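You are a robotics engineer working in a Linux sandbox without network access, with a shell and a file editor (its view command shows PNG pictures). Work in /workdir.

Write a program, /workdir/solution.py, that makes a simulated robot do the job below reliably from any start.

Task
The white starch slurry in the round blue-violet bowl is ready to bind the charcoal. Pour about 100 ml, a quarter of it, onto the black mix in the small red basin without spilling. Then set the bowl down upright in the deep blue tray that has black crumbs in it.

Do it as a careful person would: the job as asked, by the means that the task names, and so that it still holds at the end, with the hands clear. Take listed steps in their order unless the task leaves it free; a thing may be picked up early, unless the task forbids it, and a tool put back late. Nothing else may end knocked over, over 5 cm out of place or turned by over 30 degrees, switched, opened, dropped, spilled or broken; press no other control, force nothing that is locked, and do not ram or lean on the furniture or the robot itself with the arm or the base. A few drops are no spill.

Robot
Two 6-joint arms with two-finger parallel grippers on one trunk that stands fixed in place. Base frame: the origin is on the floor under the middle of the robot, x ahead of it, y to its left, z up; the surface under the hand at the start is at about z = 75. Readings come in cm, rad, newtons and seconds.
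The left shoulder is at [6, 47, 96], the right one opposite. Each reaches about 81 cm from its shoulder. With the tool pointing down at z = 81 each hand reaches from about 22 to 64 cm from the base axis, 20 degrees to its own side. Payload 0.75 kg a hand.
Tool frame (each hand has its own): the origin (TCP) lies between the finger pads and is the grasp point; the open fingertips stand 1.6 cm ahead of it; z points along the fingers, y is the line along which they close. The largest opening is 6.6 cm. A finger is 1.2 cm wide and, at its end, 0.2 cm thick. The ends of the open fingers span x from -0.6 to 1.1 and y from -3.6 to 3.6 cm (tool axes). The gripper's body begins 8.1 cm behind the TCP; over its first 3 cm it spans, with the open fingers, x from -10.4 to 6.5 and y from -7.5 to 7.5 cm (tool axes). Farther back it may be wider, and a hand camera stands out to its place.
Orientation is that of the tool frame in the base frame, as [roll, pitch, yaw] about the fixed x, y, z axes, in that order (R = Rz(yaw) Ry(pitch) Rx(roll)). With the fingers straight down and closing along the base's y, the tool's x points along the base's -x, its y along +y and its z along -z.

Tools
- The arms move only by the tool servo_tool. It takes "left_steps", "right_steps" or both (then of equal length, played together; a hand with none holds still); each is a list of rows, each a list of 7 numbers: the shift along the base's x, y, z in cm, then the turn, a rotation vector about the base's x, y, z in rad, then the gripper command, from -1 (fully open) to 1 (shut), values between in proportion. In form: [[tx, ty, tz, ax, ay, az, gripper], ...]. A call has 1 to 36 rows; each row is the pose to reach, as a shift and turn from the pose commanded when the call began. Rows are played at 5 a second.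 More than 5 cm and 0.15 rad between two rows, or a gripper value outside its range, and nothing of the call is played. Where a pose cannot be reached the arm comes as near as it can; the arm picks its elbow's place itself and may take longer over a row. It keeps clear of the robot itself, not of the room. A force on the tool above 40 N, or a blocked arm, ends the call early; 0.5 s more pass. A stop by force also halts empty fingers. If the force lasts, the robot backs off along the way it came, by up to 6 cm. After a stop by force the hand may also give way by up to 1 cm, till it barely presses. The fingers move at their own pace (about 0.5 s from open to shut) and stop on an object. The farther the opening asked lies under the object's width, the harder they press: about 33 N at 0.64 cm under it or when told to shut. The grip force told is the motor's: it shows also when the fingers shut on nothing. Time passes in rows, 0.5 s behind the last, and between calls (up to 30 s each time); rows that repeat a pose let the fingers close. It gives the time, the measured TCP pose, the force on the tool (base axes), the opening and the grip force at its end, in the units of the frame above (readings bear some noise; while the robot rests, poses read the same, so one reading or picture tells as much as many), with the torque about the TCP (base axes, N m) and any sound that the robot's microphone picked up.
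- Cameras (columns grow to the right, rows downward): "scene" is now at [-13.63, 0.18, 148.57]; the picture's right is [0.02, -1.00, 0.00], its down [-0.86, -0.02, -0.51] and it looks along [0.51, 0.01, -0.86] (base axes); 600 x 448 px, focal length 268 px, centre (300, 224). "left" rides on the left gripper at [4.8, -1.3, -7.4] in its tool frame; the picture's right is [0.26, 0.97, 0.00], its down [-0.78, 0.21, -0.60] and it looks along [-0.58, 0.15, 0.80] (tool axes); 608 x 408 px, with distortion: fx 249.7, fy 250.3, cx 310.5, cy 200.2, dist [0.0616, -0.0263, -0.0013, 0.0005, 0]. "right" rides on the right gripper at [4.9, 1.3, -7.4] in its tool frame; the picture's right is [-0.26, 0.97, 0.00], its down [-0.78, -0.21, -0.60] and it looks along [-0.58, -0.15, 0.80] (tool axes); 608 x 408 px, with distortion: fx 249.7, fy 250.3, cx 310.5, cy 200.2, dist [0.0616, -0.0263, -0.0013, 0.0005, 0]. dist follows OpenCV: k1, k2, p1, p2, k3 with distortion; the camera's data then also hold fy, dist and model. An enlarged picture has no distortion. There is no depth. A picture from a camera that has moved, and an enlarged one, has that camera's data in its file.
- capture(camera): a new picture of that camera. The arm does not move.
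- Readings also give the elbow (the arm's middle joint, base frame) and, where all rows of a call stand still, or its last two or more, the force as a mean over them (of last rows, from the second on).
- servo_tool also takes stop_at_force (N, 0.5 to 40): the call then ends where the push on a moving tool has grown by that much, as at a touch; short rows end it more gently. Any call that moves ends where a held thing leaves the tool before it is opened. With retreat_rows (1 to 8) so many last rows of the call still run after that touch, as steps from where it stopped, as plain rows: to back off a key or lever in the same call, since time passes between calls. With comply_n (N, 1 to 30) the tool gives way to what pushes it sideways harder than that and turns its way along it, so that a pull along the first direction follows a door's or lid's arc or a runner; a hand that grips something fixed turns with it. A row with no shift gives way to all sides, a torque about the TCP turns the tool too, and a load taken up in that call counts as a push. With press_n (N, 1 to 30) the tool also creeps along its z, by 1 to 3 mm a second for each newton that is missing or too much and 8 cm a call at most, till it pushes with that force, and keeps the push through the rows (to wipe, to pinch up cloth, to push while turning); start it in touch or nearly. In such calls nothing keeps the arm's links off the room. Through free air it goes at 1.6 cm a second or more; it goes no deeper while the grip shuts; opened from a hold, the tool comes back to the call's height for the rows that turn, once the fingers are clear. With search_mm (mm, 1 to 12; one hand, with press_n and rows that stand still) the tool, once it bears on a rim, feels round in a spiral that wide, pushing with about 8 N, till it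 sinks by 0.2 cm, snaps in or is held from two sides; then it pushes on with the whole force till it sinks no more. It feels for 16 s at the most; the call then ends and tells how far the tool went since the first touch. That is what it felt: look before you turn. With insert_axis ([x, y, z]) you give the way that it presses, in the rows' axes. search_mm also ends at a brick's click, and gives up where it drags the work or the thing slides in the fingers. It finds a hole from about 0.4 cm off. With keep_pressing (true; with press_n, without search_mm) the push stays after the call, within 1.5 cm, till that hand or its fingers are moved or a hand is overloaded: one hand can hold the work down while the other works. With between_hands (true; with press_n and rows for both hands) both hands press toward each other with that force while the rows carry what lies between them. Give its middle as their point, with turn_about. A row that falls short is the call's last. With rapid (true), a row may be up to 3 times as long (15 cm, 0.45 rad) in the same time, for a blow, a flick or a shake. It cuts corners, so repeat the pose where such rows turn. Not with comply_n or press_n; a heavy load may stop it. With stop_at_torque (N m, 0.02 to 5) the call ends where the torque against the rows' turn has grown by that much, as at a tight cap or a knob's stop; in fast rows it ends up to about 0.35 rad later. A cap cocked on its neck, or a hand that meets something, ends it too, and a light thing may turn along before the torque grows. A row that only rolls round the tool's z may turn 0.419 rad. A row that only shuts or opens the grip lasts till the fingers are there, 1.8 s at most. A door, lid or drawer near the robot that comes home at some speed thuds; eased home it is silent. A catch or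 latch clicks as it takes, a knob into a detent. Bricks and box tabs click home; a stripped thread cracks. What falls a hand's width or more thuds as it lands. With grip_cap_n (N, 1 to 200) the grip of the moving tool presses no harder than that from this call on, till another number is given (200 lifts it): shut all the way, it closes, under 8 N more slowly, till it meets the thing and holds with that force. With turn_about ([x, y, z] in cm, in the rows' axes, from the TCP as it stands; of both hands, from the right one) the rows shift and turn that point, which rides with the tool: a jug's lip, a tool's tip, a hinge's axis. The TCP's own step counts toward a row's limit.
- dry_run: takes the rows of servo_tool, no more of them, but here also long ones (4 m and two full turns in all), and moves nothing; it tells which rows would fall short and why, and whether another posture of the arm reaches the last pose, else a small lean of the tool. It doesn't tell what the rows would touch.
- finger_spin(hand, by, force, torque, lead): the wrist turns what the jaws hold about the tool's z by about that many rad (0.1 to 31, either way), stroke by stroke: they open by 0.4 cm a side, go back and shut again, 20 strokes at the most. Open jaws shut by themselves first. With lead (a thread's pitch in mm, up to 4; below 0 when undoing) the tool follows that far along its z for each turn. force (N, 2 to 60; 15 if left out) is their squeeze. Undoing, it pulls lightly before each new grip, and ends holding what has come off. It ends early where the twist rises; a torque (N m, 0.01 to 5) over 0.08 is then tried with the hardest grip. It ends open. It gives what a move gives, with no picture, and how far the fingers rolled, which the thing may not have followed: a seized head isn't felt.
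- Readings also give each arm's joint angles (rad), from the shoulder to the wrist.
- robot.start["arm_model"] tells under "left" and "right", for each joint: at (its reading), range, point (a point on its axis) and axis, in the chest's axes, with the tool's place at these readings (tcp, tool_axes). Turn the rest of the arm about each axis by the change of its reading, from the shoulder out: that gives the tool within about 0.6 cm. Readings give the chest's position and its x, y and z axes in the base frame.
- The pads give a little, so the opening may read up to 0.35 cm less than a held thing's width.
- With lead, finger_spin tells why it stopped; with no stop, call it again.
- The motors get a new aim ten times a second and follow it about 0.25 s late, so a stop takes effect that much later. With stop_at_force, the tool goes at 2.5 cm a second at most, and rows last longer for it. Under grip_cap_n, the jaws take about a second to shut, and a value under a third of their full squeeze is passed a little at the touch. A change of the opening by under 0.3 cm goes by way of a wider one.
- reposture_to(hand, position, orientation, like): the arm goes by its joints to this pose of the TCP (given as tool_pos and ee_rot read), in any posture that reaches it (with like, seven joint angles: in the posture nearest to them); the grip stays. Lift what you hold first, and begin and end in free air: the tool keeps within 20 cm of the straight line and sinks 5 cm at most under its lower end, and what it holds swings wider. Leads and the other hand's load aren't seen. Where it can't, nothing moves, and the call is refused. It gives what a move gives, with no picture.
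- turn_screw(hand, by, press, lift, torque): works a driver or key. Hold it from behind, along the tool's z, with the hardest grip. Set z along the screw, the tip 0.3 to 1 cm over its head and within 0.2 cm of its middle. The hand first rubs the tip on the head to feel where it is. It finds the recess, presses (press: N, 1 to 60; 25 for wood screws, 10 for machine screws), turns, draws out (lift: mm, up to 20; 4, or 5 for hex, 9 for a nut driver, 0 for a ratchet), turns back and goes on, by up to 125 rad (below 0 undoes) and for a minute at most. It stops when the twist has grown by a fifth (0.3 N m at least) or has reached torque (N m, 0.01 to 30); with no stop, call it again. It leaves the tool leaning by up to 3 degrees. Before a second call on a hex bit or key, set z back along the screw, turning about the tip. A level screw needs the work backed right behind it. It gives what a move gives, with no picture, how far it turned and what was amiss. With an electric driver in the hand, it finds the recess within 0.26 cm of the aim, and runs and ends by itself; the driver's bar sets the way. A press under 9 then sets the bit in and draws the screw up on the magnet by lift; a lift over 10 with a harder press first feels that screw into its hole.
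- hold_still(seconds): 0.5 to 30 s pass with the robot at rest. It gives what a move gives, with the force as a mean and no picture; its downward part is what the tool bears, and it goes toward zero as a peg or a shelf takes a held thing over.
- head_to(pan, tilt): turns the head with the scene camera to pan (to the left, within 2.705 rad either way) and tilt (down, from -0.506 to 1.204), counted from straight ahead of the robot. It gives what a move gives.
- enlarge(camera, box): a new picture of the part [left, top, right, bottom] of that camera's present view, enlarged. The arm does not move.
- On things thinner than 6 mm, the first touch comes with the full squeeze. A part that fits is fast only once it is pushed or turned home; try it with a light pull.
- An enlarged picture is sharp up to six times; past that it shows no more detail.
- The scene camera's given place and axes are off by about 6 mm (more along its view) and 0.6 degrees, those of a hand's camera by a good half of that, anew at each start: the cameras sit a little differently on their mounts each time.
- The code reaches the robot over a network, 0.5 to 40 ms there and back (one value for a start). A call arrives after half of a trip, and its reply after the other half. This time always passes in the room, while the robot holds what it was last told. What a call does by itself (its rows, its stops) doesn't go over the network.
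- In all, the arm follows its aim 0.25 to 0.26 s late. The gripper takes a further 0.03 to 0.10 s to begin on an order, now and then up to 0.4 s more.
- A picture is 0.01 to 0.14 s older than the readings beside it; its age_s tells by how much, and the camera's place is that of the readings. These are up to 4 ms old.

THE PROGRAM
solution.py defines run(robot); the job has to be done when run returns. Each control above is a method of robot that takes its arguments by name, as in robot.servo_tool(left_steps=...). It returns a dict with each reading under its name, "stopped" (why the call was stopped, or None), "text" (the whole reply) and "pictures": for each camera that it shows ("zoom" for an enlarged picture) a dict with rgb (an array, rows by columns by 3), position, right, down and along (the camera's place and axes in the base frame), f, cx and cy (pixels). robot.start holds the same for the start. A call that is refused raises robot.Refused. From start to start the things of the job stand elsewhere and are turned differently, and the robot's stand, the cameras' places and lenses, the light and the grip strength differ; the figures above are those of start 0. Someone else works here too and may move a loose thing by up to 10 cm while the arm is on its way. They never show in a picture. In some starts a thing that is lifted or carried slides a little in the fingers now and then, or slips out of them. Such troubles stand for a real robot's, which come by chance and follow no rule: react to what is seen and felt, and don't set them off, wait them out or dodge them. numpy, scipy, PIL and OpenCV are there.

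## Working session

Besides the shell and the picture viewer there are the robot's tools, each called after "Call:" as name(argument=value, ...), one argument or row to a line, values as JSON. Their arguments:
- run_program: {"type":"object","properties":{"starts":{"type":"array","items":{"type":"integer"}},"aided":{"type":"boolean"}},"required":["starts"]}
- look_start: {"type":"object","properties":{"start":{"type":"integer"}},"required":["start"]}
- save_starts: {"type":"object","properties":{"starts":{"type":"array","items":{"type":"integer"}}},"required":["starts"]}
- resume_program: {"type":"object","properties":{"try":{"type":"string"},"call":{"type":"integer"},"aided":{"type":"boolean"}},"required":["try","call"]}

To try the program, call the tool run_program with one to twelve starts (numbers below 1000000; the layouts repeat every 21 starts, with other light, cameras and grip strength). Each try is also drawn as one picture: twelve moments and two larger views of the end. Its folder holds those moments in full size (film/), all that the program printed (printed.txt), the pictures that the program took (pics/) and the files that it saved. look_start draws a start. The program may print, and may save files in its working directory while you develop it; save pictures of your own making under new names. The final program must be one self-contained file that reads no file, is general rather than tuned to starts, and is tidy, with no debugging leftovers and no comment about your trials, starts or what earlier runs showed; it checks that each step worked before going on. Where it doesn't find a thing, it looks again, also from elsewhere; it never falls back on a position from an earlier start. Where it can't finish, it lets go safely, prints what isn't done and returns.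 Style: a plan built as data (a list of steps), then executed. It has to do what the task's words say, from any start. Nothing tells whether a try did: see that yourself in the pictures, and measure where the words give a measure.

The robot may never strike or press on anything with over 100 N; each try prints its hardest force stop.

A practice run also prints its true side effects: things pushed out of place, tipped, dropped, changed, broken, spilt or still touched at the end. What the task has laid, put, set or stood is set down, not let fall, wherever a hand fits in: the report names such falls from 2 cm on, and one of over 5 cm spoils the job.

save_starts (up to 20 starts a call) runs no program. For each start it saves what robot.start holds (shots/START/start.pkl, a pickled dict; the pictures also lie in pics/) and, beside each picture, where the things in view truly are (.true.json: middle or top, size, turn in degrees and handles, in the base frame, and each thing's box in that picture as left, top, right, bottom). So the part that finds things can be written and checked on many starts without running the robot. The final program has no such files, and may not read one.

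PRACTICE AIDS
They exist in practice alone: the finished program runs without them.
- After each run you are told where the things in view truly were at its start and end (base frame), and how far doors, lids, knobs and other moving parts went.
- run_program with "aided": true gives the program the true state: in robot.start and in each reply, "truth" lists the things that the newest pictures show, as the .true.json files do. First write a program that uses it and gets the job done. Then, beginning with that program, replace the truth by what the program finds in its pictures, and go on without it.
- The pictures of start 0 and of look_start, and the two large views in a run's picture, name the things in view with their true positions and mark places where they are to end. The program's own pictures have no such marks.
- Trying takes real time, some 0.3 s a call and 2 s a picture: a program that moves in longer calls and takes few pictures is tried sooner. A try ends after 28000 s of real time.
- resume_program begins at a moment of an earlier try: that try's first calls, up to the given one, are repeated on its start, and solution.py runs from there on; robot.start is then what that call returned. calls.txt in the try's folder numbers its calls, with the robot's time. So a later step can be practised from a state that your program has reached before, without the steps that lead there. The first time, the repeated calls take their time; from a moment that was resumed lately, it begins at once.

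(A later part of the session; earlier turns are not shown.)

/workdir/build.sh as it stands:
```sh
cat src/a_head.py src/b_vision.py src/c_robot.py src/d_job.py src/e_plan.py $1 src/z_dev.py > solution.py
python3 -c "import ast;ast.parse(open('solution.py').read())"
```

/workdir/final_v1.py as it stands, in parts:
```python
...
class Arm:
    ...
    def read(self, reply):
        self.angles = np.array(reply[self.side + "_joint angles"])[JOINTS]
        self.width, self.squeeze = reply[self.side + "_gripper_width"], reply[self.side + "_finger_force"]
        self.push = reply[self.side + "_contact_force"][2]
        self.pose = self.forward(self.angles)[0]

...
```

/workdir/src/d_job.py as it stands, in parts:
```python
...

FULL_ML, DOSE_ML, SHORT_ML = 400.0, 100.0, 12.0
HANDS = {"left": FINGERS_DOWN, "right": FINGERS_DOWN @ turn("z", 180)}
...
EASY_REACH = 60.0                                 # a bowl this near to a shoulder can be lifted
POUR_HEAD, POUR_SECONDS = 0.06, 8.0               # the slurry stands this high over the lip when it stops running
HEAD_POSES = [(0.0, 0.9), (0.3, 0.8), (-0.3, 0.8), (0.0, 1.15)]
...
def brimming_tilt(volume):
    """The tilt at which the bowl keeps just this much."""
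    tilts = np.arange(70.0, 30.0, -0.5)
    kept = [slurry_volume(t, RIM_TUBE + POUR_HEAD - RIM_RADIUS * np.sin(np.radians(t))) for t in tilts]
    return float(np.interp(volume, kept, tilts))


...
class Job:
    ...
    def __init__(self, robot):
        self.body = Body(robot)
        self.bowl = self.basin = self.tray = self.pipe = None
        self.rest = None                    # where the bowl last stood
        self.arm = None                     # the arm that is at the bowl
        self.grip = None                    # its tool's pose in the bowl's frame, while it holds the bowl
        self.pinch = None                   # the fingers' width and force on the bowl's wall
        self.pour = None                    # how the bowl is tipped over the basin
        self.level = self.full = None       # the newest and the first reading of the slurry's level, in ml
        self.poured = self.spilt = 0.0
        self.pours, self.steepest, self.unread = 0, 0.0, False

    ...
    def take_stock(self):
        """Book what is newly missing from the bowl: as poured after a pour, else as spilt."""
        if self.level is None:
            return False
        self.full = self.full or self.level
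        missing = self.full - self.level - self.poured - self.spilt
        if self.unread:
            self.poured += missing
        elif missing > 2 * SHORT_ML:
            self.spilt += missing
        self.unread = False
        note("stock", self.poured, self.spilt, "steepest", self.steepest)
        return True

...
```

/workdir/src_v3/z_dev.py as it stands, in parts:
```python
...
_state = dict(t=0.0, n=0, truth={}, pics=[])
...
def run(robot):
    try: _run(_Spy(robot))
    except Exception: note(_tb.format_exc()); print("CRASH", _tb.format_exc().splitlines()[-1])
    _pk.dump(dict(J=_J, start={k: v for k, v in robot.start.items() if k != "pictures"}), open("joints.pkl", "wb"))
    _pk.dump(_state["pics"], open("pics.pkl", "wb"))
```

Call:
run_program(
  starts=[100,101,102,103,104,105,106,107,108,109,110,111],
)

```text
start 100: the program ran to its end; ended at 339 s after 283 calls; force stops 0; side effects: none; picture: runs/020_start100/film.png
truly, at the start (base frame, cm): purple mixing bowl middle [48.5, 12.1, 80.1], turned -28.0 degrees; red basin middle [51.4, 41.6, 79.1], turned 58.0 degrees; blue tray top [45.0, -34.1, 75.4], turned 151.0 degrees; deep blue tray middle [45.0, -34.1, 78.0], turned 151.0 degrees; steel pipe mould middle [50.3, -37.6, 81.2], turned -107.0 degrees
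truly, at the end (base frame, cm): purple mixing bowl middle [40.4, -27.4, 80.5], turned -11.0 degrees; red basin middle [51.4, 41.6, 79.1], turned 58.0 degrees; blue tray top [45.0, -34.1, 75.4], turned 151.0 degrees; low brown carton middle [43.3, 72.5, 79.7], turned 90.0 degrees
Done: about 112 ml poured, and the bowl stands in the tray.

start 101: the program ran to its end; ended at 212 s after 172 calls; force stops 0; side effects: none; picture: runs/020_start101/film.png
truly, at the start (base frame, cm): purple mixing bowl middle [47.0, -3.0, 80.1], turned 90.0 degrees; red basin middle [48.0, 21.4, 79.1], turned -9.0 degrees; blue tray top [48.4, -40.4, 75.4], turned 117.0 degrees; deep blue tray middle [48.4, -40.4, 78.0], turned 117.0 degrees; steel pipe mould middle [50.9, -46.2, 81.2], turned -140.0 degrees
truly, at the end (base frame, cm): purple mixing bowl middle [47.7, -31.6, 80.5], turned 77.0 degrees; red basin middle [48.0, 21.4, 79.1], turned -9.0 degrees; blue tray top [48.4, -40.4, 75.4], turned 117.0 degrees; low brown carton middle [43.3, 62.5, 79.7], turned 90.0 degrees
Done: about 99 ml poured, and the bowl stands in the tray.

start 102: the program ran to its end; ended at 209 s after 174 calls; force stops 0; side effects: none; picture: runs/020_start102/film.png
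truly, at the start (base frame, cm): purple mixing bowl middle [34.3, 1.5, 80.1], turned -1.0 degrees; red basin middle [49.1, 28.1, 79.1], turned 65.0 degrees; blue tray top [43.7, -37.6, 75.4], turned -172.0 degrees; steel pipe mould middle [50.0, -37.2, 81.2], turned -70.0 degrees; deep blue tray middle [43.7, -37.6, 78.0], turned -172.0 degrees
truly, at the end (base frame, cm): purple mixing bowl middle [36.1, -35.6, 80.6], turned -22.0 degrees; red basin middle [49.1, 28.1, 79.1], turned 65.0 degrees; blue tray top [43.7, -37.6, 75.4], turned -172.0 degrees; low brown carton middle [43.3, 62.5, 79.7], turned 90.0 degrees
Done: about 97 ml poured, and the bowl stands in the tray.

start 103: the program ran to its end; ended at 207 s after 174 calls; force stops 0; side effects: none; picture: runs/020_start103/film.png
truly, at the start (base frame, cm): purple mixing bowl middle [36.4, 0.8, 80.1], turned 169.0 degrees; red basin middle [50.6, 30.9, 79.1], turned 116.0 degrees; blue tray top [43.8, -32.3, 75.4], turned 180.0 degrees; steel pipe mould middle [50.1, -32.8, 81.2], turned -78.0 degrees; deep blue tray middle [43.8, -32.3, 78.0], turned 180.0 degrees
truly, at the end (base frame, cm): purple mixing bowl middle [35.8, -28.5, 80.5], turned 156.0 degrees; red basin middle [50.6, 30.9, 79.1], turned 116.0 degrees; blue tray top [43.8, -32.3, 75.4], turned 180.0 degrees; low brown carton middle [43.3, 67.5, 79.7], turned 90.0 degrees
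Done: about 104 ml poured, and the bowl stands in the tray.

start 104: the program ran to its end; ended at 327 s after 256 calls; force stops 0; side effects: none; picture: runs/020_start104/film.png
truly, at the start (base frame, cm): purple mixing bowl middle [46.6, -1.1, 80.1], turned 97.0 degrees; red basin middle [53.0, 30.2, 79.1], turned -131.0 degrees; blue tray top [43.4, -37.4, 75.4], turned -178.0 degrees; steel pipe mould middle [49.7, -37.6, 81.2], turned -75.0 degrees; deep blue tray middle [43.4, -37.4, 78.0], turned -178.0 degrees
truly, at the end (base frame, cm): purple mixing bowl middle [35.1, -33.9, 80.5], turned 65.0 degrees; red basin middle [53.0, 30.2, 79.1], turned -131.0 degrees; blue tray top [43.4, -37.4, 75.4], turned -178.0 degrees; low brown carton middle [43.3, 67.5, 79.7], turned 90.0 degrees
Could not carry the bowl to the basin: the bowl has slid in the fingers.
Could not lift the bowl: the bowl has slid in the fingers.
Done: about 106 ml poured, and the bowl stands in the tray.

start 105: the program ran to its end; ended at 287 s after 222 calls; force stops 0; side effects: none; picture: runs/020_start105/film.png
truly, at the start (base frame, cm): purple mixing bowl middle [33.8, 11.3, 80.1], turned -174.0 degrees; red basin middle [50.7, 35.3, 79.1], turned -10.0 degrees; blue tray top [38.9, -30.4, 75.4], turned 99.0 degrees; deep blue tray middle [38.9, -30.4, 78.0], turned 99.0 degrees; steel pipe mould middle [39.5, -36.7, 81.2], turned -158.0 degrees
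truly, at the end (base frame, cm): purple mixing bowl middle [41.0, -22.0, 80.5], turned -164.0 degrees; red basin middle [50.7, 35.3, 79.1], turned -10.0 degrees; blue tray top [38.9, -30.4, 75.4], turned 99.0 degrees; steel pipe mould middle [39.5, -36.7, 81.2], turned -158.0 degrees; low brown carton middle [43.3, 77.5, 79.7], turned 90.0 degrees
Could not lift the bowl: the bowl has slid in the fingers.
Could not lift the bowl: the bowl has slid in the fingers.
Done: about 96 ml poured, and the bowl stands in the tray.

start 106: the program ran to its end; ended at 209 s after 179 calls; force stops 0; side effects: none; picture: runs/020_start106/film.png
truly, at the start (base frame, cm): purple mixing bowl middle [44.6, 10.3, 80.1], turned 70.0 degrees; red basin middle [53.5, 39.6, 79.1], turned 111.0 degrees; blue tray top [47.8, -30.5, 75.4], turned 174.0 degrees; deep blue tray middle [47.8, -30.5, 78.0], turned 174.0 degrees; steel pipe mould middle [54.0, -31.7, 81.2], turned -84.0 degrees
truly, at the end (base frame, cm): purple mixing bowl middle [40.2, -26.2, 80.5], turned 72.0 degrees; red basin middle [53.5, 39.6, 79.1], turned 111.0 degrees; blue tray top [47.8, -30.5, 75.4], turned 174.0 degrees; low brown carton middle [43.3, 77.5, 79.7], turned 90.0 degrees
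Done: about 94 ml poured, and the bowl stands in the tray.

start 107: the program ran to its end; ended at 208 s after 175 calls; force stops 0; side effects: none; picture: runs/020_start107/film.png
truly, at the start (base frame, cm): purple mixing bowl middle [41.4, 5.5, 80.1], turned -168.0 degrees; red basin middle [50.5, 37.4, 79.1], turned 162.0 degrees; blue tray top [44.9, -37.9, 75.4], turned 38.0 degrees; steel pipe mould middle [39.7, -41.5, 81.2], turned 141.0 degrees; deep blue tray middle [44.9, -37.9, 78.0], turned 38.0 degrees
truly, at the end (base frame, cm): purple mixing bowl middle [53.1, -36.1, 80.5], turned -160.0 degrees; red basin middle [50.5, 37.4, 79.1], turned 162.0 degrees; blue tray top [44.9, -37.9, 75.4], turned 38.0 degrees; low brown carton middle [43.3, 67.5, 79.7], turned 90.0 degrees; steel pipe mould middle [39.7, -41.4, 81.2], turned 141.0 degrees
Done: about 102 ml poured, and the bowl stands in the tray.

start 108: the program ran to its end; ended at 210 s after 175 calls; force stops 0; side effects: none; picture: runs/020_start108/film.png
truly, at the start (base frame, cm): purple mixing bowl middle [52.0, -3.0, 80.1], turned 90.0 degrees; red basin middle [56.4, 20.8, 79.1], turned 73.0 degrees; blue tray top [44.5, -35.1, 75.4], turned 167.0 degrees; deep blue tray middle [44.5, -35.1, 78.0], turned 167.0 degrees
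truly, at the end (base frame, cm): purple mixing bowl middle [37.3, -29.6, 80.5], turned 68.0 degrees; red basin middle [56.4, 20.8, 79.1], turned 73.0 degrees; blue tray top [44.5, -35.1, 75.4], turned 167.0 degrees; low brown carton middle [48.3, 62.5, 79.7], turned 90.0 degrees
Done: about 113 ml poured, and the bowl stands in the tray.

start 109: the program ran to its end; ended at 430 s after 318 calls; force stops 0; side effects: none; picture: runs/020_start109/film.png
truly, at the start (base frame, cm): purple mixing bowl middle [47.0, 2.0, 80.1], turned 90.0 degrees; red basin middle [49.7, 37.8, 79.1], turned -53.0 degrees; blue tray top [41.9, -35.7, 75.4], turned 79.0 degrees; deep blue tray middle [41.9, -35.7, 78.0], turned 79.0 degrees; steel pipe mould middle [40.3, -41.8, 81.2], turned -178.0 degrees
truly, at the end (base frame, cm): purple mixing bowl middle [47.3, -29.1, 80.5], turned 116.0 degrees; red basin middle [49.7, 37.8, 79.1], turned -53.0 degrees; blue tray top [41.9, -35.7, 75.4], turned 80.0 degrees; steel pipe mould middle [40.3, -41.8, 81.2], turned -178.0 degrees; low brown carton middle [43.3, 67.5, 79.7], turned 90.0 degrees
Could not lift the bowl: the bowl has slid in the fingers.
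Could not lift the bowl: the bowl has slid in the fingers.
Could not set the bowl in the tray: the bowl has slid in the fingers.
Could not set the bowl in the tray: the bowl has slid in the fingers.
Done: about 102 ml poured, and the bowl stands in the tray.

start 110: the program ran to its end; ended at 206 s after 170 calls; force stops 0; side effects: none; picture: runs/020_start110/film.png
truly, at the start (base frame, cm): purple mixing bowl middle [43.6, 6.4, 80.1], turned 92.0 degrees; red basin middle [53.0, 29.6, 79.1], turned -6.0 degrees; blue tray top [43.1, -32.0, 75.4], turned -161.0 degrees; steel pipe mould middle [49.2, -30.4, 81.2], turned -59.0 degrees; deep blue tray middle [43.1, -32.0, 78.0], turned -161.0 degrees
truly, at the end (base frame, cm): purple mixing bowl middle [33.8, -31.2, 80.5], turned 95.0 degrees; red basin middle [53.0, 29.6, 79.1], turned -6.0 degrees; blue tray top [43.1, -32.0, 75.4], turned -161.0 degrees; low brown carton middle [43.3, 72.5, 79.7], turned 90.0 degrees
Done: about 106 ml poured, and the bowl stands in the tray.

start 111: the program ran to its end; ended at 210 s after 174 calls; force stops 0; side effects: none; picture: runs/020_start111/film.png
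truly, at the start (base frame, cm): purple mixing bowl middle [48.5, -0.9, 80.1], turned -172.0 degrees; red basin middle [57.5, 33.9, 79.1], turned -41.0 degrees; blue tray top [44.5, -38.7, 75.4], turned 95.0 degrees
truly, at the end (base frame, cm): purple mixing bowl middle [47.2, -30.0, 80.5], turned -145.0 degrees; red basin middle [57.5, 33.9, 79.1], turned -41.0 degrees; steel pipe mould middle [44.6, -45.0, 81.2], turned -163.0 degrees; low brown carton middle [48.3, 67.5, 79.7], turned 90.0 degrees
Done: about 104 ml poured, and the bowl stands in the tray.
```

```bash
cd /workdir && ls runs/020_start100/film runs/020_start100/pics | head -30; ls runs/020_start100/pics | wc -l; cat > ends.py <<'EOF'
import sys, glob, cv2, numpy as np
tiles=[]
for d in sorted(glob.glob('runs/0%s_start*'%sys.argv[1])):
    z=sorted(glob.glob(d+'/pics/*zoom*.png'))[-3:]
    row=[cv2.resize(cv2.imread(p),(213,160),interpolation=cv2.INTER_AREA) for p in z]
    t=np.hstack(row); cv2.putText(t,d.split('start')[-1],(4,18),0,0.6,(0,255,0),2); tiles.append(t)
if len(tiles)%2: tiles.append(tiles[0]*0)
cv2.imwrite('m.png',np.vstack([np.hstack(tiles[i:i+2]) for i in range(0,len(tiles),2)]))
EOF
python3 ends.py 20
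```

```text
runs/020_start100/film:
00_0s.png
01_28s.png
02_59s.png
03_86s.png
04_106s.png
05_135s.png
06_190s.png
07_233s.png
08_263s.png
09_305s.png
10_338s.png
11_339s.png

runs/020_start100/pics:
000_left.json
000_left.png
000_right.json
000_right.png
000_scene.json
000_scene.png
005_scene.json
005_scene.png
006_zoom.json
006_zoom.png
007_scene.json
007_scene.png
008_zoom.json
008_zoom.png
009_scene.json
306
```

View /workdir/m.png

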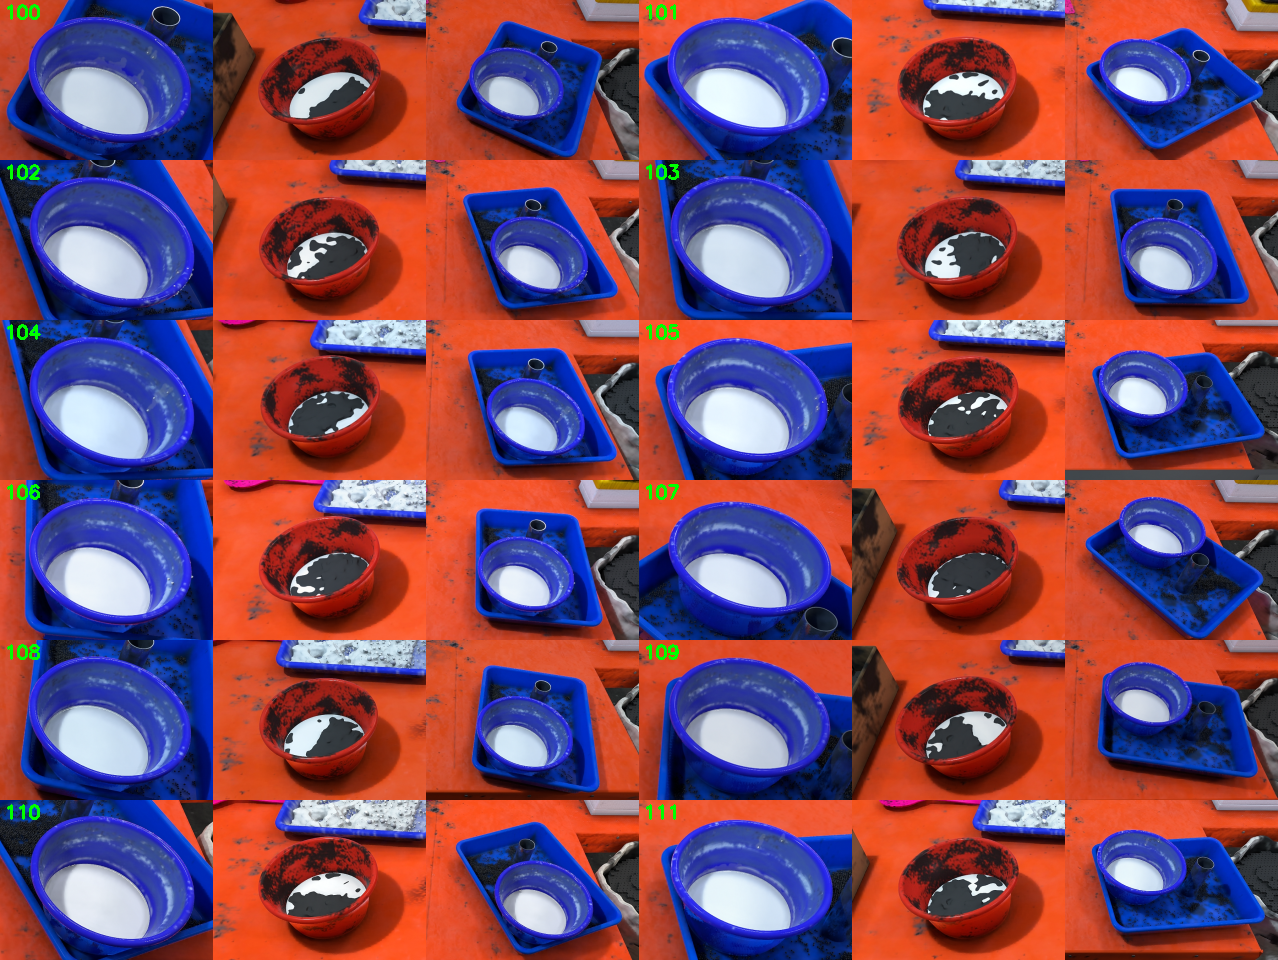

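```bash
cd /workdir && cat > sl.py <<'EOF'
import re,glob,sys,numpy as np
for f in sorted(sum((glob.glob('runs/0%s_*/notes.txt'%a) for a in sys.argv[1:]),[])):
    prev=None; out=[]; t0=0
    for l in open(f):
        if '== grip' in l: prev=None
        m=re.match(r'\s*([\d.]+) #(\d+) held \[(.*?)\] tilt ([\d.]+) seen ([\d.]+) grip \[(.*?)\] \[(.*?)\] w ([\d.]+)',l)
        if not m: continue
        v=lambda s:np.array([float(x) for x in s.split(',')])
        cur=dict(t=float(m[1]),n=m[2],p=v(m[3]),tilt=float(m[4]),g=v(m[6]),r=v(m[7]),w=float(m[8]))
        if prev is None: t0=cur['t']
        else:
            dz=cur['g'][2]-prev['g'][2]+0.042*(cur['tilt']-prev['tilt'])*(max(cur['tilt'],prev['tilt'])>10); dr=np.linalg.norm(cur['r']-prev['r']); dw=cur['w']-prev['w']
            if dz>0.55 or dr>2.2 or abs(dw)>0.04: out.append('   #%s +%.0fs h %.1f tilt %.0f dz %.2f dxy %s dr %s dw %.2f'%(cur['n'],cur['t']-t0,prev['p'][2]-84.8,cur['tilt'],dz,(cur['g']-prev['g'])[:2].round(1),(cur['r']-prev['r']).round(1),dw))
        prev=cur
    print(f.split('/')[1]); print('\n'.join(out))
EOF
python3 sl.py 18 19 | grep -v '^$' | head -120
```

```text
018_start0
   #42 +23s h 12.2 tilt 14 dz 0.64 dxy [0. 0.] dr [0.4 0. ] dw 0.00
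   #44 +26s h 12.9 tilt 28 dz 0.73 dxy [-0.   0.1] dr [0.3 0. ] dw 0.00
   #124 +2s h 0.2 tilt 4 dz 2.91 dxy [0.2 0.8] dr [-5.7  1.2] dw 0.07
   #178 +28s h 7.9 tilt 1 dz 0.81 dxy [-0.   0.1] dr [-1.1  0.5] dw 0.01
018_start12
   #26 +4s h 3.0 tilt 7 dz 4.54 dxy [0.3 1.7] dr [-8.2 -2.8] dw 0.51
   #70 +12s h 12.5 tilt 2 dz 0.66 dxy [-0.3  0.1] dr [ 0.9 -2.1] dw -0.03
   #78 +22s h 11.8 tilt 3 dz 0.00 dxy [0.6 0. ] dr [-0.8 -2.4] dw 0.00
   #80 +25s h 11.2 tilt 15 dz 0.82 dxy [0.3 0. ] dr [ 0.5 -0.5] dw -0.01
   #82 +27s h 12.6 tilt 28 dz 0.61 dxy [ 0.3 -0. ] dr [-0.2 -0.1] dw 0.00
   #88 +35s h 13.5 tilt 44 dz 0.59 dxy [-0.3  0.2] dr [0.2 0. ] dw 0.00
   #162 +2s h -0.1 tilt 5 dz 2.62 dxy [0.2 0.8] dr [-6.4 -1.8] dw 0.09
   #195 +4s h 3.2 tilt 2 dz 0.19 dxy [0.2 0. ] dr [ 0.1 -2.4] dw 0.00
   #213 +25s h 11.7 tilt 13 dz 1.47 dxy [0.4 0.2] dr [ 1.1 -2.1] dw -0.06
   #215 +27s h 12.2 tilt 28 dz 0.60 dxy [ 0.5 -0.1] dr [-0.1 -0.3] dw 0.00
   #218 +31s h 13.8 tilt 43 dz 0.87 dxy [ 0.2 -0. ] dr [ 0.1 -0.1] dw 0.00
   #326 +32s h 3.9 tilt 2 dz 0.86 dxy [0.4 0.1] dr [-1.4 -0.7] dw 0.03
018_start15
   #46 +27s h 11.7 tilt 15 dz 1.02 dxy [0.2 0. ] dr [ 0.2 -0.4] dw 0.00
   #48 +30s h 12.2 tilt 28 dz 1.31 dxy [0.1 0.2] dr [ 0.2 -0.8] dw 0.00
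   #128 +2s h 0.2 tilt 1 dz 0.74 dxy [-0.2  0.1] dr [-0.4  1.6] dw -0.02
018_start17
   #25 +6s h 0.0 tilt 2 dz 0.38 dxy [-0.3 -0.1] dr [-2.3 -1.1] dw 0.00
   #38 +18s h 11.9 tilt 4 dz -0.22 dxy [0.1 0.2] dr [2.3 1.3] dw 0.00
   #40 +21s h 13.2 tilt 4 dz -0.07 dxy [0.1 0.3] dr [2.4 2.1] dw 0.00
   #42 +23s h 13.0 tilt 4 dz -0.09 dxy [0.4 0.2] dr [1.5 2.3] dw 0.00
   #46 +29s h 12.6 tilt 14 dz 1.55 dxy [0.9 0.4] dr [ 1.2 -1.2] dw 0.00
   #48 +31s h 12.1 tilt 28 dz 1.24 dxy [0.7 0.3] dr [ 0.1 -1.1] dw 0.00
   #51 +35s h 12.7 tilt 39 dz 1.08 dxy [0.5 0.4] dr [ 0.1 -1. ] dw 0.00
   #54 +39s h 12.7 tilt 45 dz 1.16 dxy [0.2 0.4] dr [-0.6 -1. ] dw -0.04
   #83 +66s h 12.3 tilt 2 dz 0.24 dxy [-0.6 -0.3] dr [ 0.1 -2.4] dw -0.03
   #85 +69s h 11.7 tilt 1 dz 0.83 dxy [-0.6  0. ] dr [-1.5 -2.5] dw 0.04
   #87 +72s h 11.0 tilt 5 dz 0.69 dxy [ 0.4 -0.3] dr [-4.3 -3.5] dw 0.04
   #89 +74s h 10.4 tilt 3 dz 0.21 dxy [-0.5 -0.3] dr [-3.  -0.7] dw -0.01
   #139 +6s h 5.7 tilt 2 dz 0.14 dxy [-0.1  0.1] dr [0.1 2.7] dw -0.01
   #147 +14s h 14.7 tilt 2 dz 0.43 dxy [-0.4 -0.4] dr [0.4 2.2] dw -0.02
   #149 +17s h 15.0 tilt 1 dz 0.24 dxy [-0.2 -0.3] dr [0.3 2.4] dw -0.06
   #151 +20s h 15.0 tilt 2 dz 0.64 dxy [0.9 0.1] dr [ 0.4 -0.7] dw 0.00
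018_start3
   #29 +9s h -0.1 tilt 2 dz -0.05 dxy [0. 0.] dr [-0.3 -0.1] dw 0.05
   #46 +27s h 12.4 tilt 14 dz 0.71 dxy [ 0.1 -0.1] dr [ 0.3 -0.1] dw 0.00
   #86 +70s h 11.5 tilt 1 dz 0.32 dxy [0.3 0.1] dr [-1.3 -0.6] dw 0.05
   #91 +73s h 10.8 tilt 1 dz 0.70 dxy [0.  0.2] dr [-1.  -0.2] dw 0.02
018_start5
018_start8
   #41 +22s h 11.9 tilt 15 dz 0.80 dxy [-0.1 -0.1] dr [0.1 0.1] dw 0.00
   #147 +23s h 14.8 tilt 5 dz 0.79 dxy [ 0.3 -0. ] dr [-1.7  5. ] dw -0.04
018_start9
019_start40
019_start41
   #38 +17s h 12.5 tilt 21 dz 5.42 dxy [-0.6  1.4] dr [-19.3  11.6] dw 0.51
   #111 +20s h 12.4 tilt 5 dz 0.35 dxy [0.4 0.2] dr [-1. -5.] dw 0.01
   #115 +25s h 12.0 tilt 2 dz 0.41 dxy [0.  0.1] dr [-1.  -2.2] dw -0.03
019_start42
   #42 +23s h 12.3 tilt 14 dz 0.78 dxy [0.1 0.1] dr [ 0.5 -0.1] dw 0.00
   #44 +26s h 12.8 tilt 28 dz 0.75 dxy [-0.   0.2] dr [ 0.2 -0.1] dw 0.00
019_start43
019_start44
   #44 +25s h 11.6 tilt 14 dz 0.67 dxy [-0. -0.] dr [0.2 0. ] dw 0.00
   #46 +27s h 12.9 tilt 28 dz 0.60 dxy [ 0.  -0.1] dr [-0.1 -0.1] dw 0.00
   #148 +22s h 15.1 tilt 0 dz 1.01 dxy [1.4 0.1] dr [-0.6 -0.6] dw 0.00
019_start45
   #44 +26s h 12.0 tilt 14 dz 0.62 dxy [ 0.1 -0. ] dr [ 0.3 -0.1] dw 0.00
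   #46 +29s h 12.7 tilt 28 dz 0.59 dxy [ 0.1 -0. ] dr [-0.   0.1] dw 0.00
   #49 +32s h 13.8 tilt 38 dz 0.62 dxy [-0.1 -0.1] dr [ 0.1 -0.1] dw 0.00
019_start46
   #44 +24s h 11.4 tilt 14 dz 0.85 dxy [0.1 0.1] dr [ 0.5 -0.2] dw 0.00
   #46 +27s h 12.7 tilt 28 dz 0.83 dxy [0.2 0.1] dr [ 0.2 -0.6] dw 0.01
   #49 +31s h 13.5 tilt 39 dz 0.63 dxy [0.2 0.2] dr [ 0.3 -0.6] dw 0.00
   #144 +16s h 16.4 tilt 3 dz 0.72 dxy [1.2 0.4] dr [ 1.7 -1.8] dw 0.00
019_start47
   #25 +4s h 3.0 tilt 9 dz 3.76 dxy [0.  1.1] dr [-11.2  -2. ] dw 0.30
   #156 +2s h -0.1 tilt 4 dz 2.29 dxy [-0.1  0.7] dr [-5.8  0.6] dw 0.06
019_start48
019_start49
019_start50
   #41 +22s h 12.3 tilt 15 dz 0.64 dxy [-0.1 -0.1] dr [0.1 0.2] dw 0.00
   #43 +25s h 12.5 tilt 28 dz 0.60 dxy [ 0. -0.] dr [-0.1  0. ] dw 0.00
   #46 +28s h 13.4 tilt 40 dz 0.68 dxy [0.1 0. ] dr [-0.7 -0.1] dw 0.04
   #138 +16s h 15.9 tilt 6 dz 0.95 dxy [-0.3  0.3] dr [-2.6  5. ] dw 0.01
019_start51
   #46 +27s h 12.8 tilt 30 dz 0.73 dxy [-0.1  0. ] dr [-1.5 -0.9] dw 0.01
   #75 +59s h 11.9 tilt 4 dz 0.19 dxy [0.1 0.2] dr [-1.9 -2.3] dw 0.02
   #84 +66s h 11.1 tilt 1 dz 0.31 dxy [-0.3  0.1] dr [-0.8  0.2] dw 0.04
   #134 +4s h 3.0 tilt 10 dz 3.49 dxy [0.2 1. ] dr [-11.5  -0.4] dw 0.27
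```

```bash
cd /workdir && sed -n 30,42p runs/019_start41/calls.txt | cut -c1-420
```

```text
30 42.4 s enlarge
31 44.0 s servo_tool
32 44.0 s enlarge
33 46.6 s servo_tool
34 46.7 s enlarge
35 49.3 s servo_tool
36 49.3 s enlarge
37 51.9 s servo_tool
38 51.9 s enlarge
39 52.4 s capture
40 52.5 s enlarge
41 52.6 s capture
42 53.0 s enlarge
```

View /workdir/runs/019_start41/film.png

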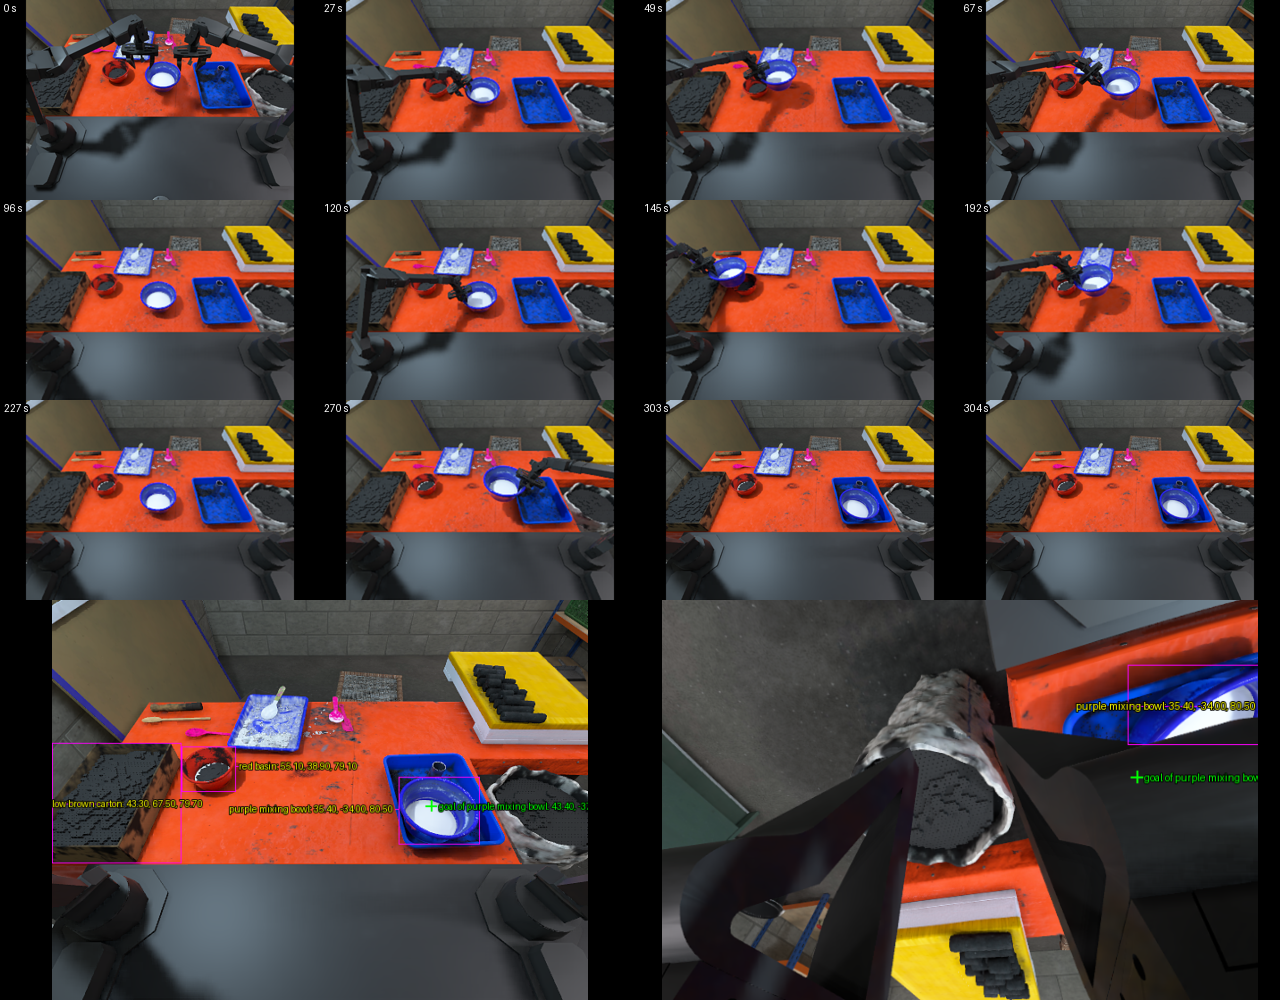

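```bash
cd /workdir && cat > solution.py <<'EOF'
def show(r, k):
    t = {x["name"]: x for x in r.get("truth") or []}
    b, s = t.get("purple mixing bowl", {}), t.get("red basin", {})
    print(k, r["time_s"], "tcp", r["left_tool_pos"], "w", r["left_gripper_width"], "ff", r["left_finger_force"], "bowl", b.get("centre"), b.get("tilt"), "basin", s.get("centre"), s.get("tilt"), r["stopped"])
def run(robot):
    for k in range(7):
        r = robot.servo_tool(left_steps=[[0.15, 0.55, 0, 0, 0, 0, 1], [0.3, 1.1, 0, 0, 0, 0, 1]])
        show(r, k)
EOF
```

```text
(no output)
```

Call:
resume_program(
  try="019_start41",
  call=36,
  aided=true,
)

```text
start 41: the program ran to its end; ended at 56 s after 7 calls; force stops 0; side effects: mix tub was pushed out of place; bowl is still touched; picture: runs/021_start41/film.png
truly, at the start (base frame, cm): purple mixing bowl middle [46.6, -1.1, 80.1], turned 97.0 degrees; red basin middle [53.0, 30.2, 79.1], turned -131.0 degrees; blue tray top [43.4, -37.4, 75.4], turned -178.0 degrees; steel pipe mould middle [49.7, -37.6, 81.2], turned -75.0 degrees; deep blue tray middle [43.4, -37.4, 78.0], turned -178.0 degrees
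truly, at the end (base frame, cm): purple mixing bowl middle [53.3, 22.4, 84.6], turned 92.0 degrees; red basin middle [55.2, 39.8, 79.1], turned -133.0 degrees; blue tray top [43.4, -37.4, 75.4], turned -178.0 degrees; low brown carton middle [43.3, 67.5, 79.7], turned 90.0 degrees; pink serving spoon middle [80.5, 46.8, 75.7], turned 90.0 degrees; shallow starch tray middle [86.9, 21.4, 76.7], turned 85.0 degrees
0 50.2 tcp [47.06, 22.51, 92.79] w 2.1 ff 31.9 bowl [49.7, 16.0, 85.0] 33 basin [53.3, 31.1, 79.1] 0 None
1 51.2 tcp [47.45, 23.77, 92.66] w 0.99 ff 33.1 bowl [52.1, 16.9, 85.1] 26 basin [55.2, 39.8, 79.1] 0 None
2 52.1 tcp [47.76, 24.87, 92.53] w 0.99 ff 33.0 bowl [52.3, 18.1, 84.9] 26 basin [55.2, 39.8, 79.1] 0 None
3 53.0 tcp [48.03, 26.05, 92.37] w 0.99 ff 33.0 bowl [52.6, 19.2, 84.7] 26 basin [55.2, 39.8, 79.1] 0 None
4 53.9 tcp [48.33, 27.09, 92.36] w 0.99 ff 32.4 bowl [52.8, 20.3, 84.7] 26 basin [55.2, 39.8, 79.1] 0 None
5 54.9 tcp [48.58, 28.17, 92.27] w 0.99 ff 33.0 bowl [53.1, 21.4, 84.6] 26 basin [55.2, 39.8, 79.1] 0 None
6 55.8 tcp [48.86, 29.24, 92.29] w 0.99 ff 32.6 bowl [53.3, 22.4, 84.6] 26 basin [55.2, 39.8, 79.1] 0 None
```

```bash
cd /workdir && cat > solution.py <<'EOF'
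def show(r, k):
    t = {x["name"]: x for x in r.get("truth") or []}
    b, s = t.get("purple mixing bowl", {}), t.get("red basin", {})
    print(k, r["time_s"], "tcp", r["left_tool_pos"], "w", r["left_gripper_width"], "ff", r["left_finger_force"], "bowl", b.get("centre"), b.get("tilt"), "basin", s.get("centre"), s.get("tilt"), r["stopped"], [l for l in r["text"].splitlines() if "sound" in l or "heard" in l])
def run(robot):
    for k in range(9):
        r = robot.servo_tool(left_steps=[[0, 0, 0, 0, 0, 0, 1]])
        show(r, k)
EOF
```

```text
(no output)
```

Call:
resume_program(
  try="019_start41",
  call=36,
  aided=true,
)

```text
start 41: the program ran to its end; ended at 56 s after 9 calls; force stops 0; side effects: bowl is still touched; picture: runs/022_start41/film.png
truly, at the start (base frame, cm): purple mixing bowl middle [46.6, -1.1, 80.1], turned 97.0 degrees; red basin middle [53.0, 30.2, 79.1], turned -131.0 degrees; blue tray top [43.4, -37.4, 75.4], turned -178.0 degrees; steel pipe mould middle [49.7, -37.6, 81.2], turned -75.0 degrees; deep blue tray middle [43.4, -37.4, 78.0], turned -178.0 degrees
truly, at the end (base frame, cm): purple mixing bowl middle [49.2, 13.4, 92.8], turned 85.0 degrees; red basin middle [53.0, 30.2, 79.1], turned -131.0 degrees; blue tray top [43.4, -37.4, 75.4], turned -178.0 degrees; shallow starch tray middle [86.9, 21.4, 76.7], turned 85.0 degrees; starch lump middle [81.6, 1.9, 75.4], turned -120.0 degrees
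0 50.0 tcp [46.86, 21.64, 92.15] w 0.49 ff 33.4 bowl [49.2, 13.3, 92.8] 1 basin [53.0, 30.2, 79.1] 0 None []
1 50.8 tcp [46.84, 21.65, 92.16] w 0.49 ff 32.7 bowl [49.2, 13.4, 92.8] 1 basin [53.0, 30.2, 79.1] 0 None []
2 51.5 tcp [46.83, 21.65, 92.16] w 0.49 ff 32.7 bowl [49.2, 13.4, 92.8] 1 basin [53.0, 30.2, 79.1] 0 None []
3 52.2 tcp [46.82, 21.66, 92.17] w 0.49 ff 33.1 bowl [49.2, 13.4, 92.8] 1 basin [53.0, 30.2, 79.1] 0 None []
4 52.9 tcp [46.82, 21.69, 92.18] w 0.49 ff 32.5 bowl [49.2, 13.4, 92.8] 1 basin [53.0, 30.2, 79.1] 0 None []
5 53.7 tcp [46.81, 21.7, 92.19] w 0.49 ff 32.9 bowl [49.2, 13.4, 92.8] 1 basin [53.0, 30.2, 79.1] 0 None []
6 54.4 tcp [46.8, 21.7, 92.2] w 0.49 ff 33.1 bowl [49.2, 13.4, 92.8] 1 basin [53.0, 30.2, 79.1] 0 None []
7 55.1 tcp [46.79, 21.71, 92.21] w 0.49 ff 33.5 bowl [49.2, 13.4, 92.8] 1 basin [53.0, 30.2, 79.1] 0 None []
8 55.8 tcp [46.79, 21.71, 92.22] w 0.49 ff 33.4 bowl [49.2, 13.4, 92.8] 1 basin [53.0, 30.2, 79.1] 0 None []
```

Call:
resume_program(
  try="019_start41",
  call=34,
  aided=true,
)

```text
start 41: the program ran to its end; ended at 53 s after 9 calls; force stops 0; side effects: bowl is still touched; picture: runs/023_start41/film.png
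truly, at the start (base frame, cm): purple mixing bowl middle [46.6, -1.1, 80.1], turned 97.0 degrees; red basin middle [53.0, 30.2, 79.1], turned -131.0 degrees; blue tray top [43.4, -37.4, 75.4], turned -178.0 degrees; steel pipe mould middle [49.7, -37.6, 81.2], turned -75.0 degrees; deep blue tray middle [43.4, -37.4, 78.0], turned -178.0 degrees
truly, at the end (base frame, cm): purple mixing bowl middle [48.7, 5.7, 93.2], turned 92.0 degrees; red basin middle [53.0, 30.2, 79.1], turned -131.0 degrees; blue tray top [43.4, -37.4, 75.4], turned -178.0 degrees; starch lump middle [81.6, 1.9, 75.4], turned -120.0 degrees
0 47.4 tcp [45.53, 13.71, 92.32] w 0.49 ff 33.4 bowl [48.8, 5.6, 93.1] 1 basin [53.0, 30.2, 79.1] 0 None []
1 48.1 tcp [45.52, 13.73, 92.32] w 0.49 ff 32.7 bowl [48.8, 5.6, 93.1] 1 basin [53.0, 30.2, 79.1] 0 None []
2 48.9 tcp [45.51, 13.74, 92.33] w 0.49 ff 32.7 bowl [48.8, 5.7, 93.1] 1 basin [53.0, 30.2, 79.1] 0 None []
3 49.6 tcp [45.51, 13.75, 92.34] w 0.49 ff 33.1 bowl [48.7, 5.7, 93.2] 1 basin [53.0, 30.2, 79.1] 0 None []
4 50.3 tcp [45.51, 13.78, 92.35] w 0.49 ff 33.3 bowl [48.7, 5.7, 93.2] 1 basin [53.0, 30.2, 79.1] 0 None []
5 51.0 tcp [45.5, 13.79, 92.36] w 0.49 ff 32.7 bowl [48.7, 5.7, 93.2] 1 basin [53.0, 30.2, 79.1] 0 None []
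6 51.7 tcp [45.5, 13.8, 92.37] w 0.49 ff 33.0 bowl [48.7, 5.7, 93.2] 1 basin [53.0, 30.2, 79.1] 0 None []
7 52.5 tcp [45.49, 13.8, 92.38] w 0.49 ff 32.6 bowl [48.7, 5.7, 93.2] 1 basin [53.0, 30.2, 79.1] 0 None []
8 53.2 tcp [45.49, 13.81, 92.39] w 0.49 ff 33.3 bowl [48.7, 5.7, 93.2] 1 basin [53.0, 30.2, 79.1] 0 None []
```

```bash
cd /workdir && cat > solution.py <<'EOF'
def show(r, k):
    t = {x["name"]: x for x in r.get("truth") or []}
    b, s = t.get("purple mixing bowl", {}), t.get("red basin", {})
    print(k, r["time_s"], "tcp", r["left_tool_pos"], "w", r["left_gripper_width"], "ff", r["left_finger_force"], "bowl", b.get("centre"), b.get("tilt"), "basin", s.get("centre"), s.get("tilt"), r["stopped"], [l for l in r["text"].splitlines() if "sound" in l or "heard" in l])
def run(robot):
    for k in range(12):
        r = robot.servo_tool(left_steps=[[-0.6, 0.3, 0, 0, 0, 0, 1], [-1.2, 0.6, 0, 0, 0, 0, 1]])
        show(r, k)
EOF
```

```text
(no output)
```

Call:
resume_program(
  try="019_start41",
  call=34,
  aided=true,
)

```text
start 41: the program ran to its end; ended at 58 s after 12 calls; force stops 0; side effects: none; picture: runs/024_start41/film.png
truly, at the start (base frame, cm): purple mixing bowl middle [46.6, -1.1, 80.1], turned 97.0 degrees; red basin middle [53.0, 30.2, 79.1], turned -131.0 degrees; blue tray top [43.4, -37.4, 75.4], turned -178.0 degrees; steel pipe mould middle [49.7, -37.6, 81.2], turned -75.0 degrees; deep blue tray middle [43.4, -37.4, 78.0], turned -178.0 degrees
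truly, at the end (base frame, cm): purple mixing bowl middle [39.1, 11.4, 80.1], turned 90.0 degrees; red basin middle [53.0, 30.2, 79.1], turned -131.0 degrees; blue tray top [43.4, -37.4, 75.4], turned -178.0 degrees
0 47.6 tcp [44.47, 14.53, 92.44] w 0.49 ff 33.2 bowl [47.7, 6.4, 93.2] 1 basin [53.0, 30.2, 79.1] 0 None []
1 48.5 tcp [43.29, 15.21, 92.66] w 0.49 ff 32.8 bowl [46.5, 7.1, 93.5] 1 basin [53.0, 30.2, 79.1] 0 None []
2 49.5 tcp [42.09, 15.74, 92.82] w 0.49 ff 32.9 bowl [45.3, 7.7, 93.6] 1 basin [53.0, 30.2, 79.1] 0 None []
3 50.4 tcp [40.87, 16.38, 93.04] w 0.49 ff 33.1 bowl [44.1, 8.3, 93.9] 1 basin [53.0, 30.2, 79.1] 0 None []
4 51.3 tcp [39.66, 17.01, 93.19] w 0.49 ff 32.9 bowl [42.9, 8.9, 94.0] 1 basin [53.0, 30.2, 79.1] 0 None []
5 52.2 tcp [38.45, 17.59, 93.25] w 0.49 ff 33.4 bowl [41.6, 9.5, 94.1] 1 basin [53.0, 30.2, 79.1] 0 None []
6 53.1 tcp [37.24, 18.11, 93.42] w 0.48 ff 33.5 bowl [40.3, 9.9, 93.9] 2 basin [53.0, 30.2, 79.1] 0 None []
7 54.1 tcp [36.1, 18.68, 93.52] w 0.48 ff 33.2 bowl [39.2, 10.5, 94.0] 2 basin [53.0, 30.2, 79.1] 0 None []
8 55.0 tcp [35.08, 19.1, 94.77] w 0.02 ff 25.8 bowl [38.6, 11.8, 80.4] 2 basin [53.0, 30.2, 79.1] 0 None []
9 56.0 tcp [34.46, 19.36, 94.79] w 0.02 ff 25.5 bowl [39.1, 11.4, 80.1] 0 basin [53.0, 30.2, 79.1] 0 stopped in row 2 (left hand): the held thing left the tool; the commanded pose is now the measured one []
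10 56.9 tcp [33.7, 19.78, 94.22] w 0.02 ff 25.9 bowl [39.1, 11.4, 80.1] 0 basin [53.0, 30.2, 79.1] 0 None []
11 57.8 tcp [32.49, 20.4, 94.24] w 0.02 ff 26.3 bowl [39.1, 11.4, 80.1] 0 basin [53.0, 30.2, 79.1] 0 None []
```

```bash
cd /workdir && cp final_v1.py solution.py && cat > vol.py <<'EOF'
import re,glob,sys,numpy as np
rows=[]
for f in sorted(sum((glob.glob('runs/0%s_*/notes.txt'%a) for a in sys.argv[1:]),[])):
    L=open(f).read().splitlines(); lv=[]; st=None; before=[]; after=[]
    for l in L:
        m=re.search(r'level ([\d.]+) \[(.*?)\]',l)
        if m: last=float(m[1])
        m=re.search(r'stock (-?[\d.]+) (-?[\d.]+) steepest ([\d.]+)',l)
        if m:
            s=float(m[3])
            if s==0: before.append(last)
            elif st in(None,s): st=s; after.append(last)
    if after: rows.append((before[0],np.mean(after),st)); print(f.split('/')[1],before,after,st)
r=np.array(rows); pred=100+22*(r[:,2]-45.66)
print('full',r[:,0].mean(),r[:,0].std())
for w in (0,.25,.5,.75,1):
    e=400+w*(r[:,0]-400)-r[:,1]; print(w,'mean %.1f sd %.1f  vs tilt: mean %.1f sd %.1f'%(e.mean(),e.std(),(e-pred).mean(),(e-pred).std()))
print(r[:,2].mean(), r[:,2].std())
EOF
python3 vol.py 18 19
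```

```text
018_start0 [392.66] [293.96, 294.07] 45.78
018_start12 [393.52, 400.69] [306.25, 306.84] 45.77
018_start15 [400.54] [296.35] 45.91
018_start17 [397.11] [302.51] 45.66
018_start3 [402.5] [292.52] 46.09
018_start5 [401.85] [294.02] 45.81
018_start8 [405.9] [306.57] 45.75
018_start9 [393.65] [284.19] 46.04
019_start40 [392.48] [290.15] 45.99
019_start41 [401.62, 402.75] [310.98] 45.59
019_start42 [396.67] [288.54] 46.23
019_start43 [397.4] [296.01] 46.09
019_start44 [397.46] [293.92] 46.18
019_start45 [400.79] [294.49] 45.86
019_start46 [395.18] [290.87] 45.97
019_start47 [406.56, 406.39] [299.94, 299.02] 45.77
019_start48 [398.68] [288.98] 46.09
019_start49 [397.1] [294.44] 46.04
019_start50 [406.81] [298.28] 45.74
019_start51 [396.49] [292.73, 293.26] 45.77
full 398.74850000000004 4.342831190594448
0 mean 104.2 sd 6.5  vs tilt: mean -1.2 sd 4.5
0.25 mean 103.9 sd 6.2  vs tilt: mean -1.5 sd 4.3
0.5 mean 103.6 sd 6.0  vs tilt: mean -1.8 sd 4.3
0.75 mean 103.3 sd 6.0  vs tilt: mean -2.2 sd 4.7
1 mean 103.0 sd 6.2  vs tilt: mean -2.5 sd 5.2
45.9065 0.17658638112833008
```

```bash
cd /workdir && python3 - <<'EOF'
import re
s=open('src/d_job.py').read()
s=s.replace("FULL_ML, DOSE_ML, SHORT_ML = 400.0, 100.0, 12.0","FULL_ML, DOSE_ML, SHORT_ML = 400.0, 100.0, 14.0")
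s=s.replace("POUR_HEAD, POUR_SECONDS = 0.06, 8.0 ","POUR_HEAD, POUR_SECONDS = 0.05, 8.0 ")
s=s.replace("self.full = self.full or self.level\n","self.full = self.full or (self.level + FULL_ML) / 2\n")
s=s.replace("self.level = self.full = None       # the newest and the first reading of the slurry's level, in ml","self.level = self.full = None       # the slurry's level now and before any was poured, in ml")
open('src/d_job.py','w').write(s)
s=open('src/z_dev.py').read()
s=s.replace('''    _pk.dump(_state["pics"], open("pics.pkl", "wb"))''','')
open('src/z_dev.py','w').write(s)
EOF
sh build.sh; python3 -c "
exec(open('solution.py').read().split('# ---- development')[0]); print(brimming_tilt(300))"
```

```text
45.58121292899495
```

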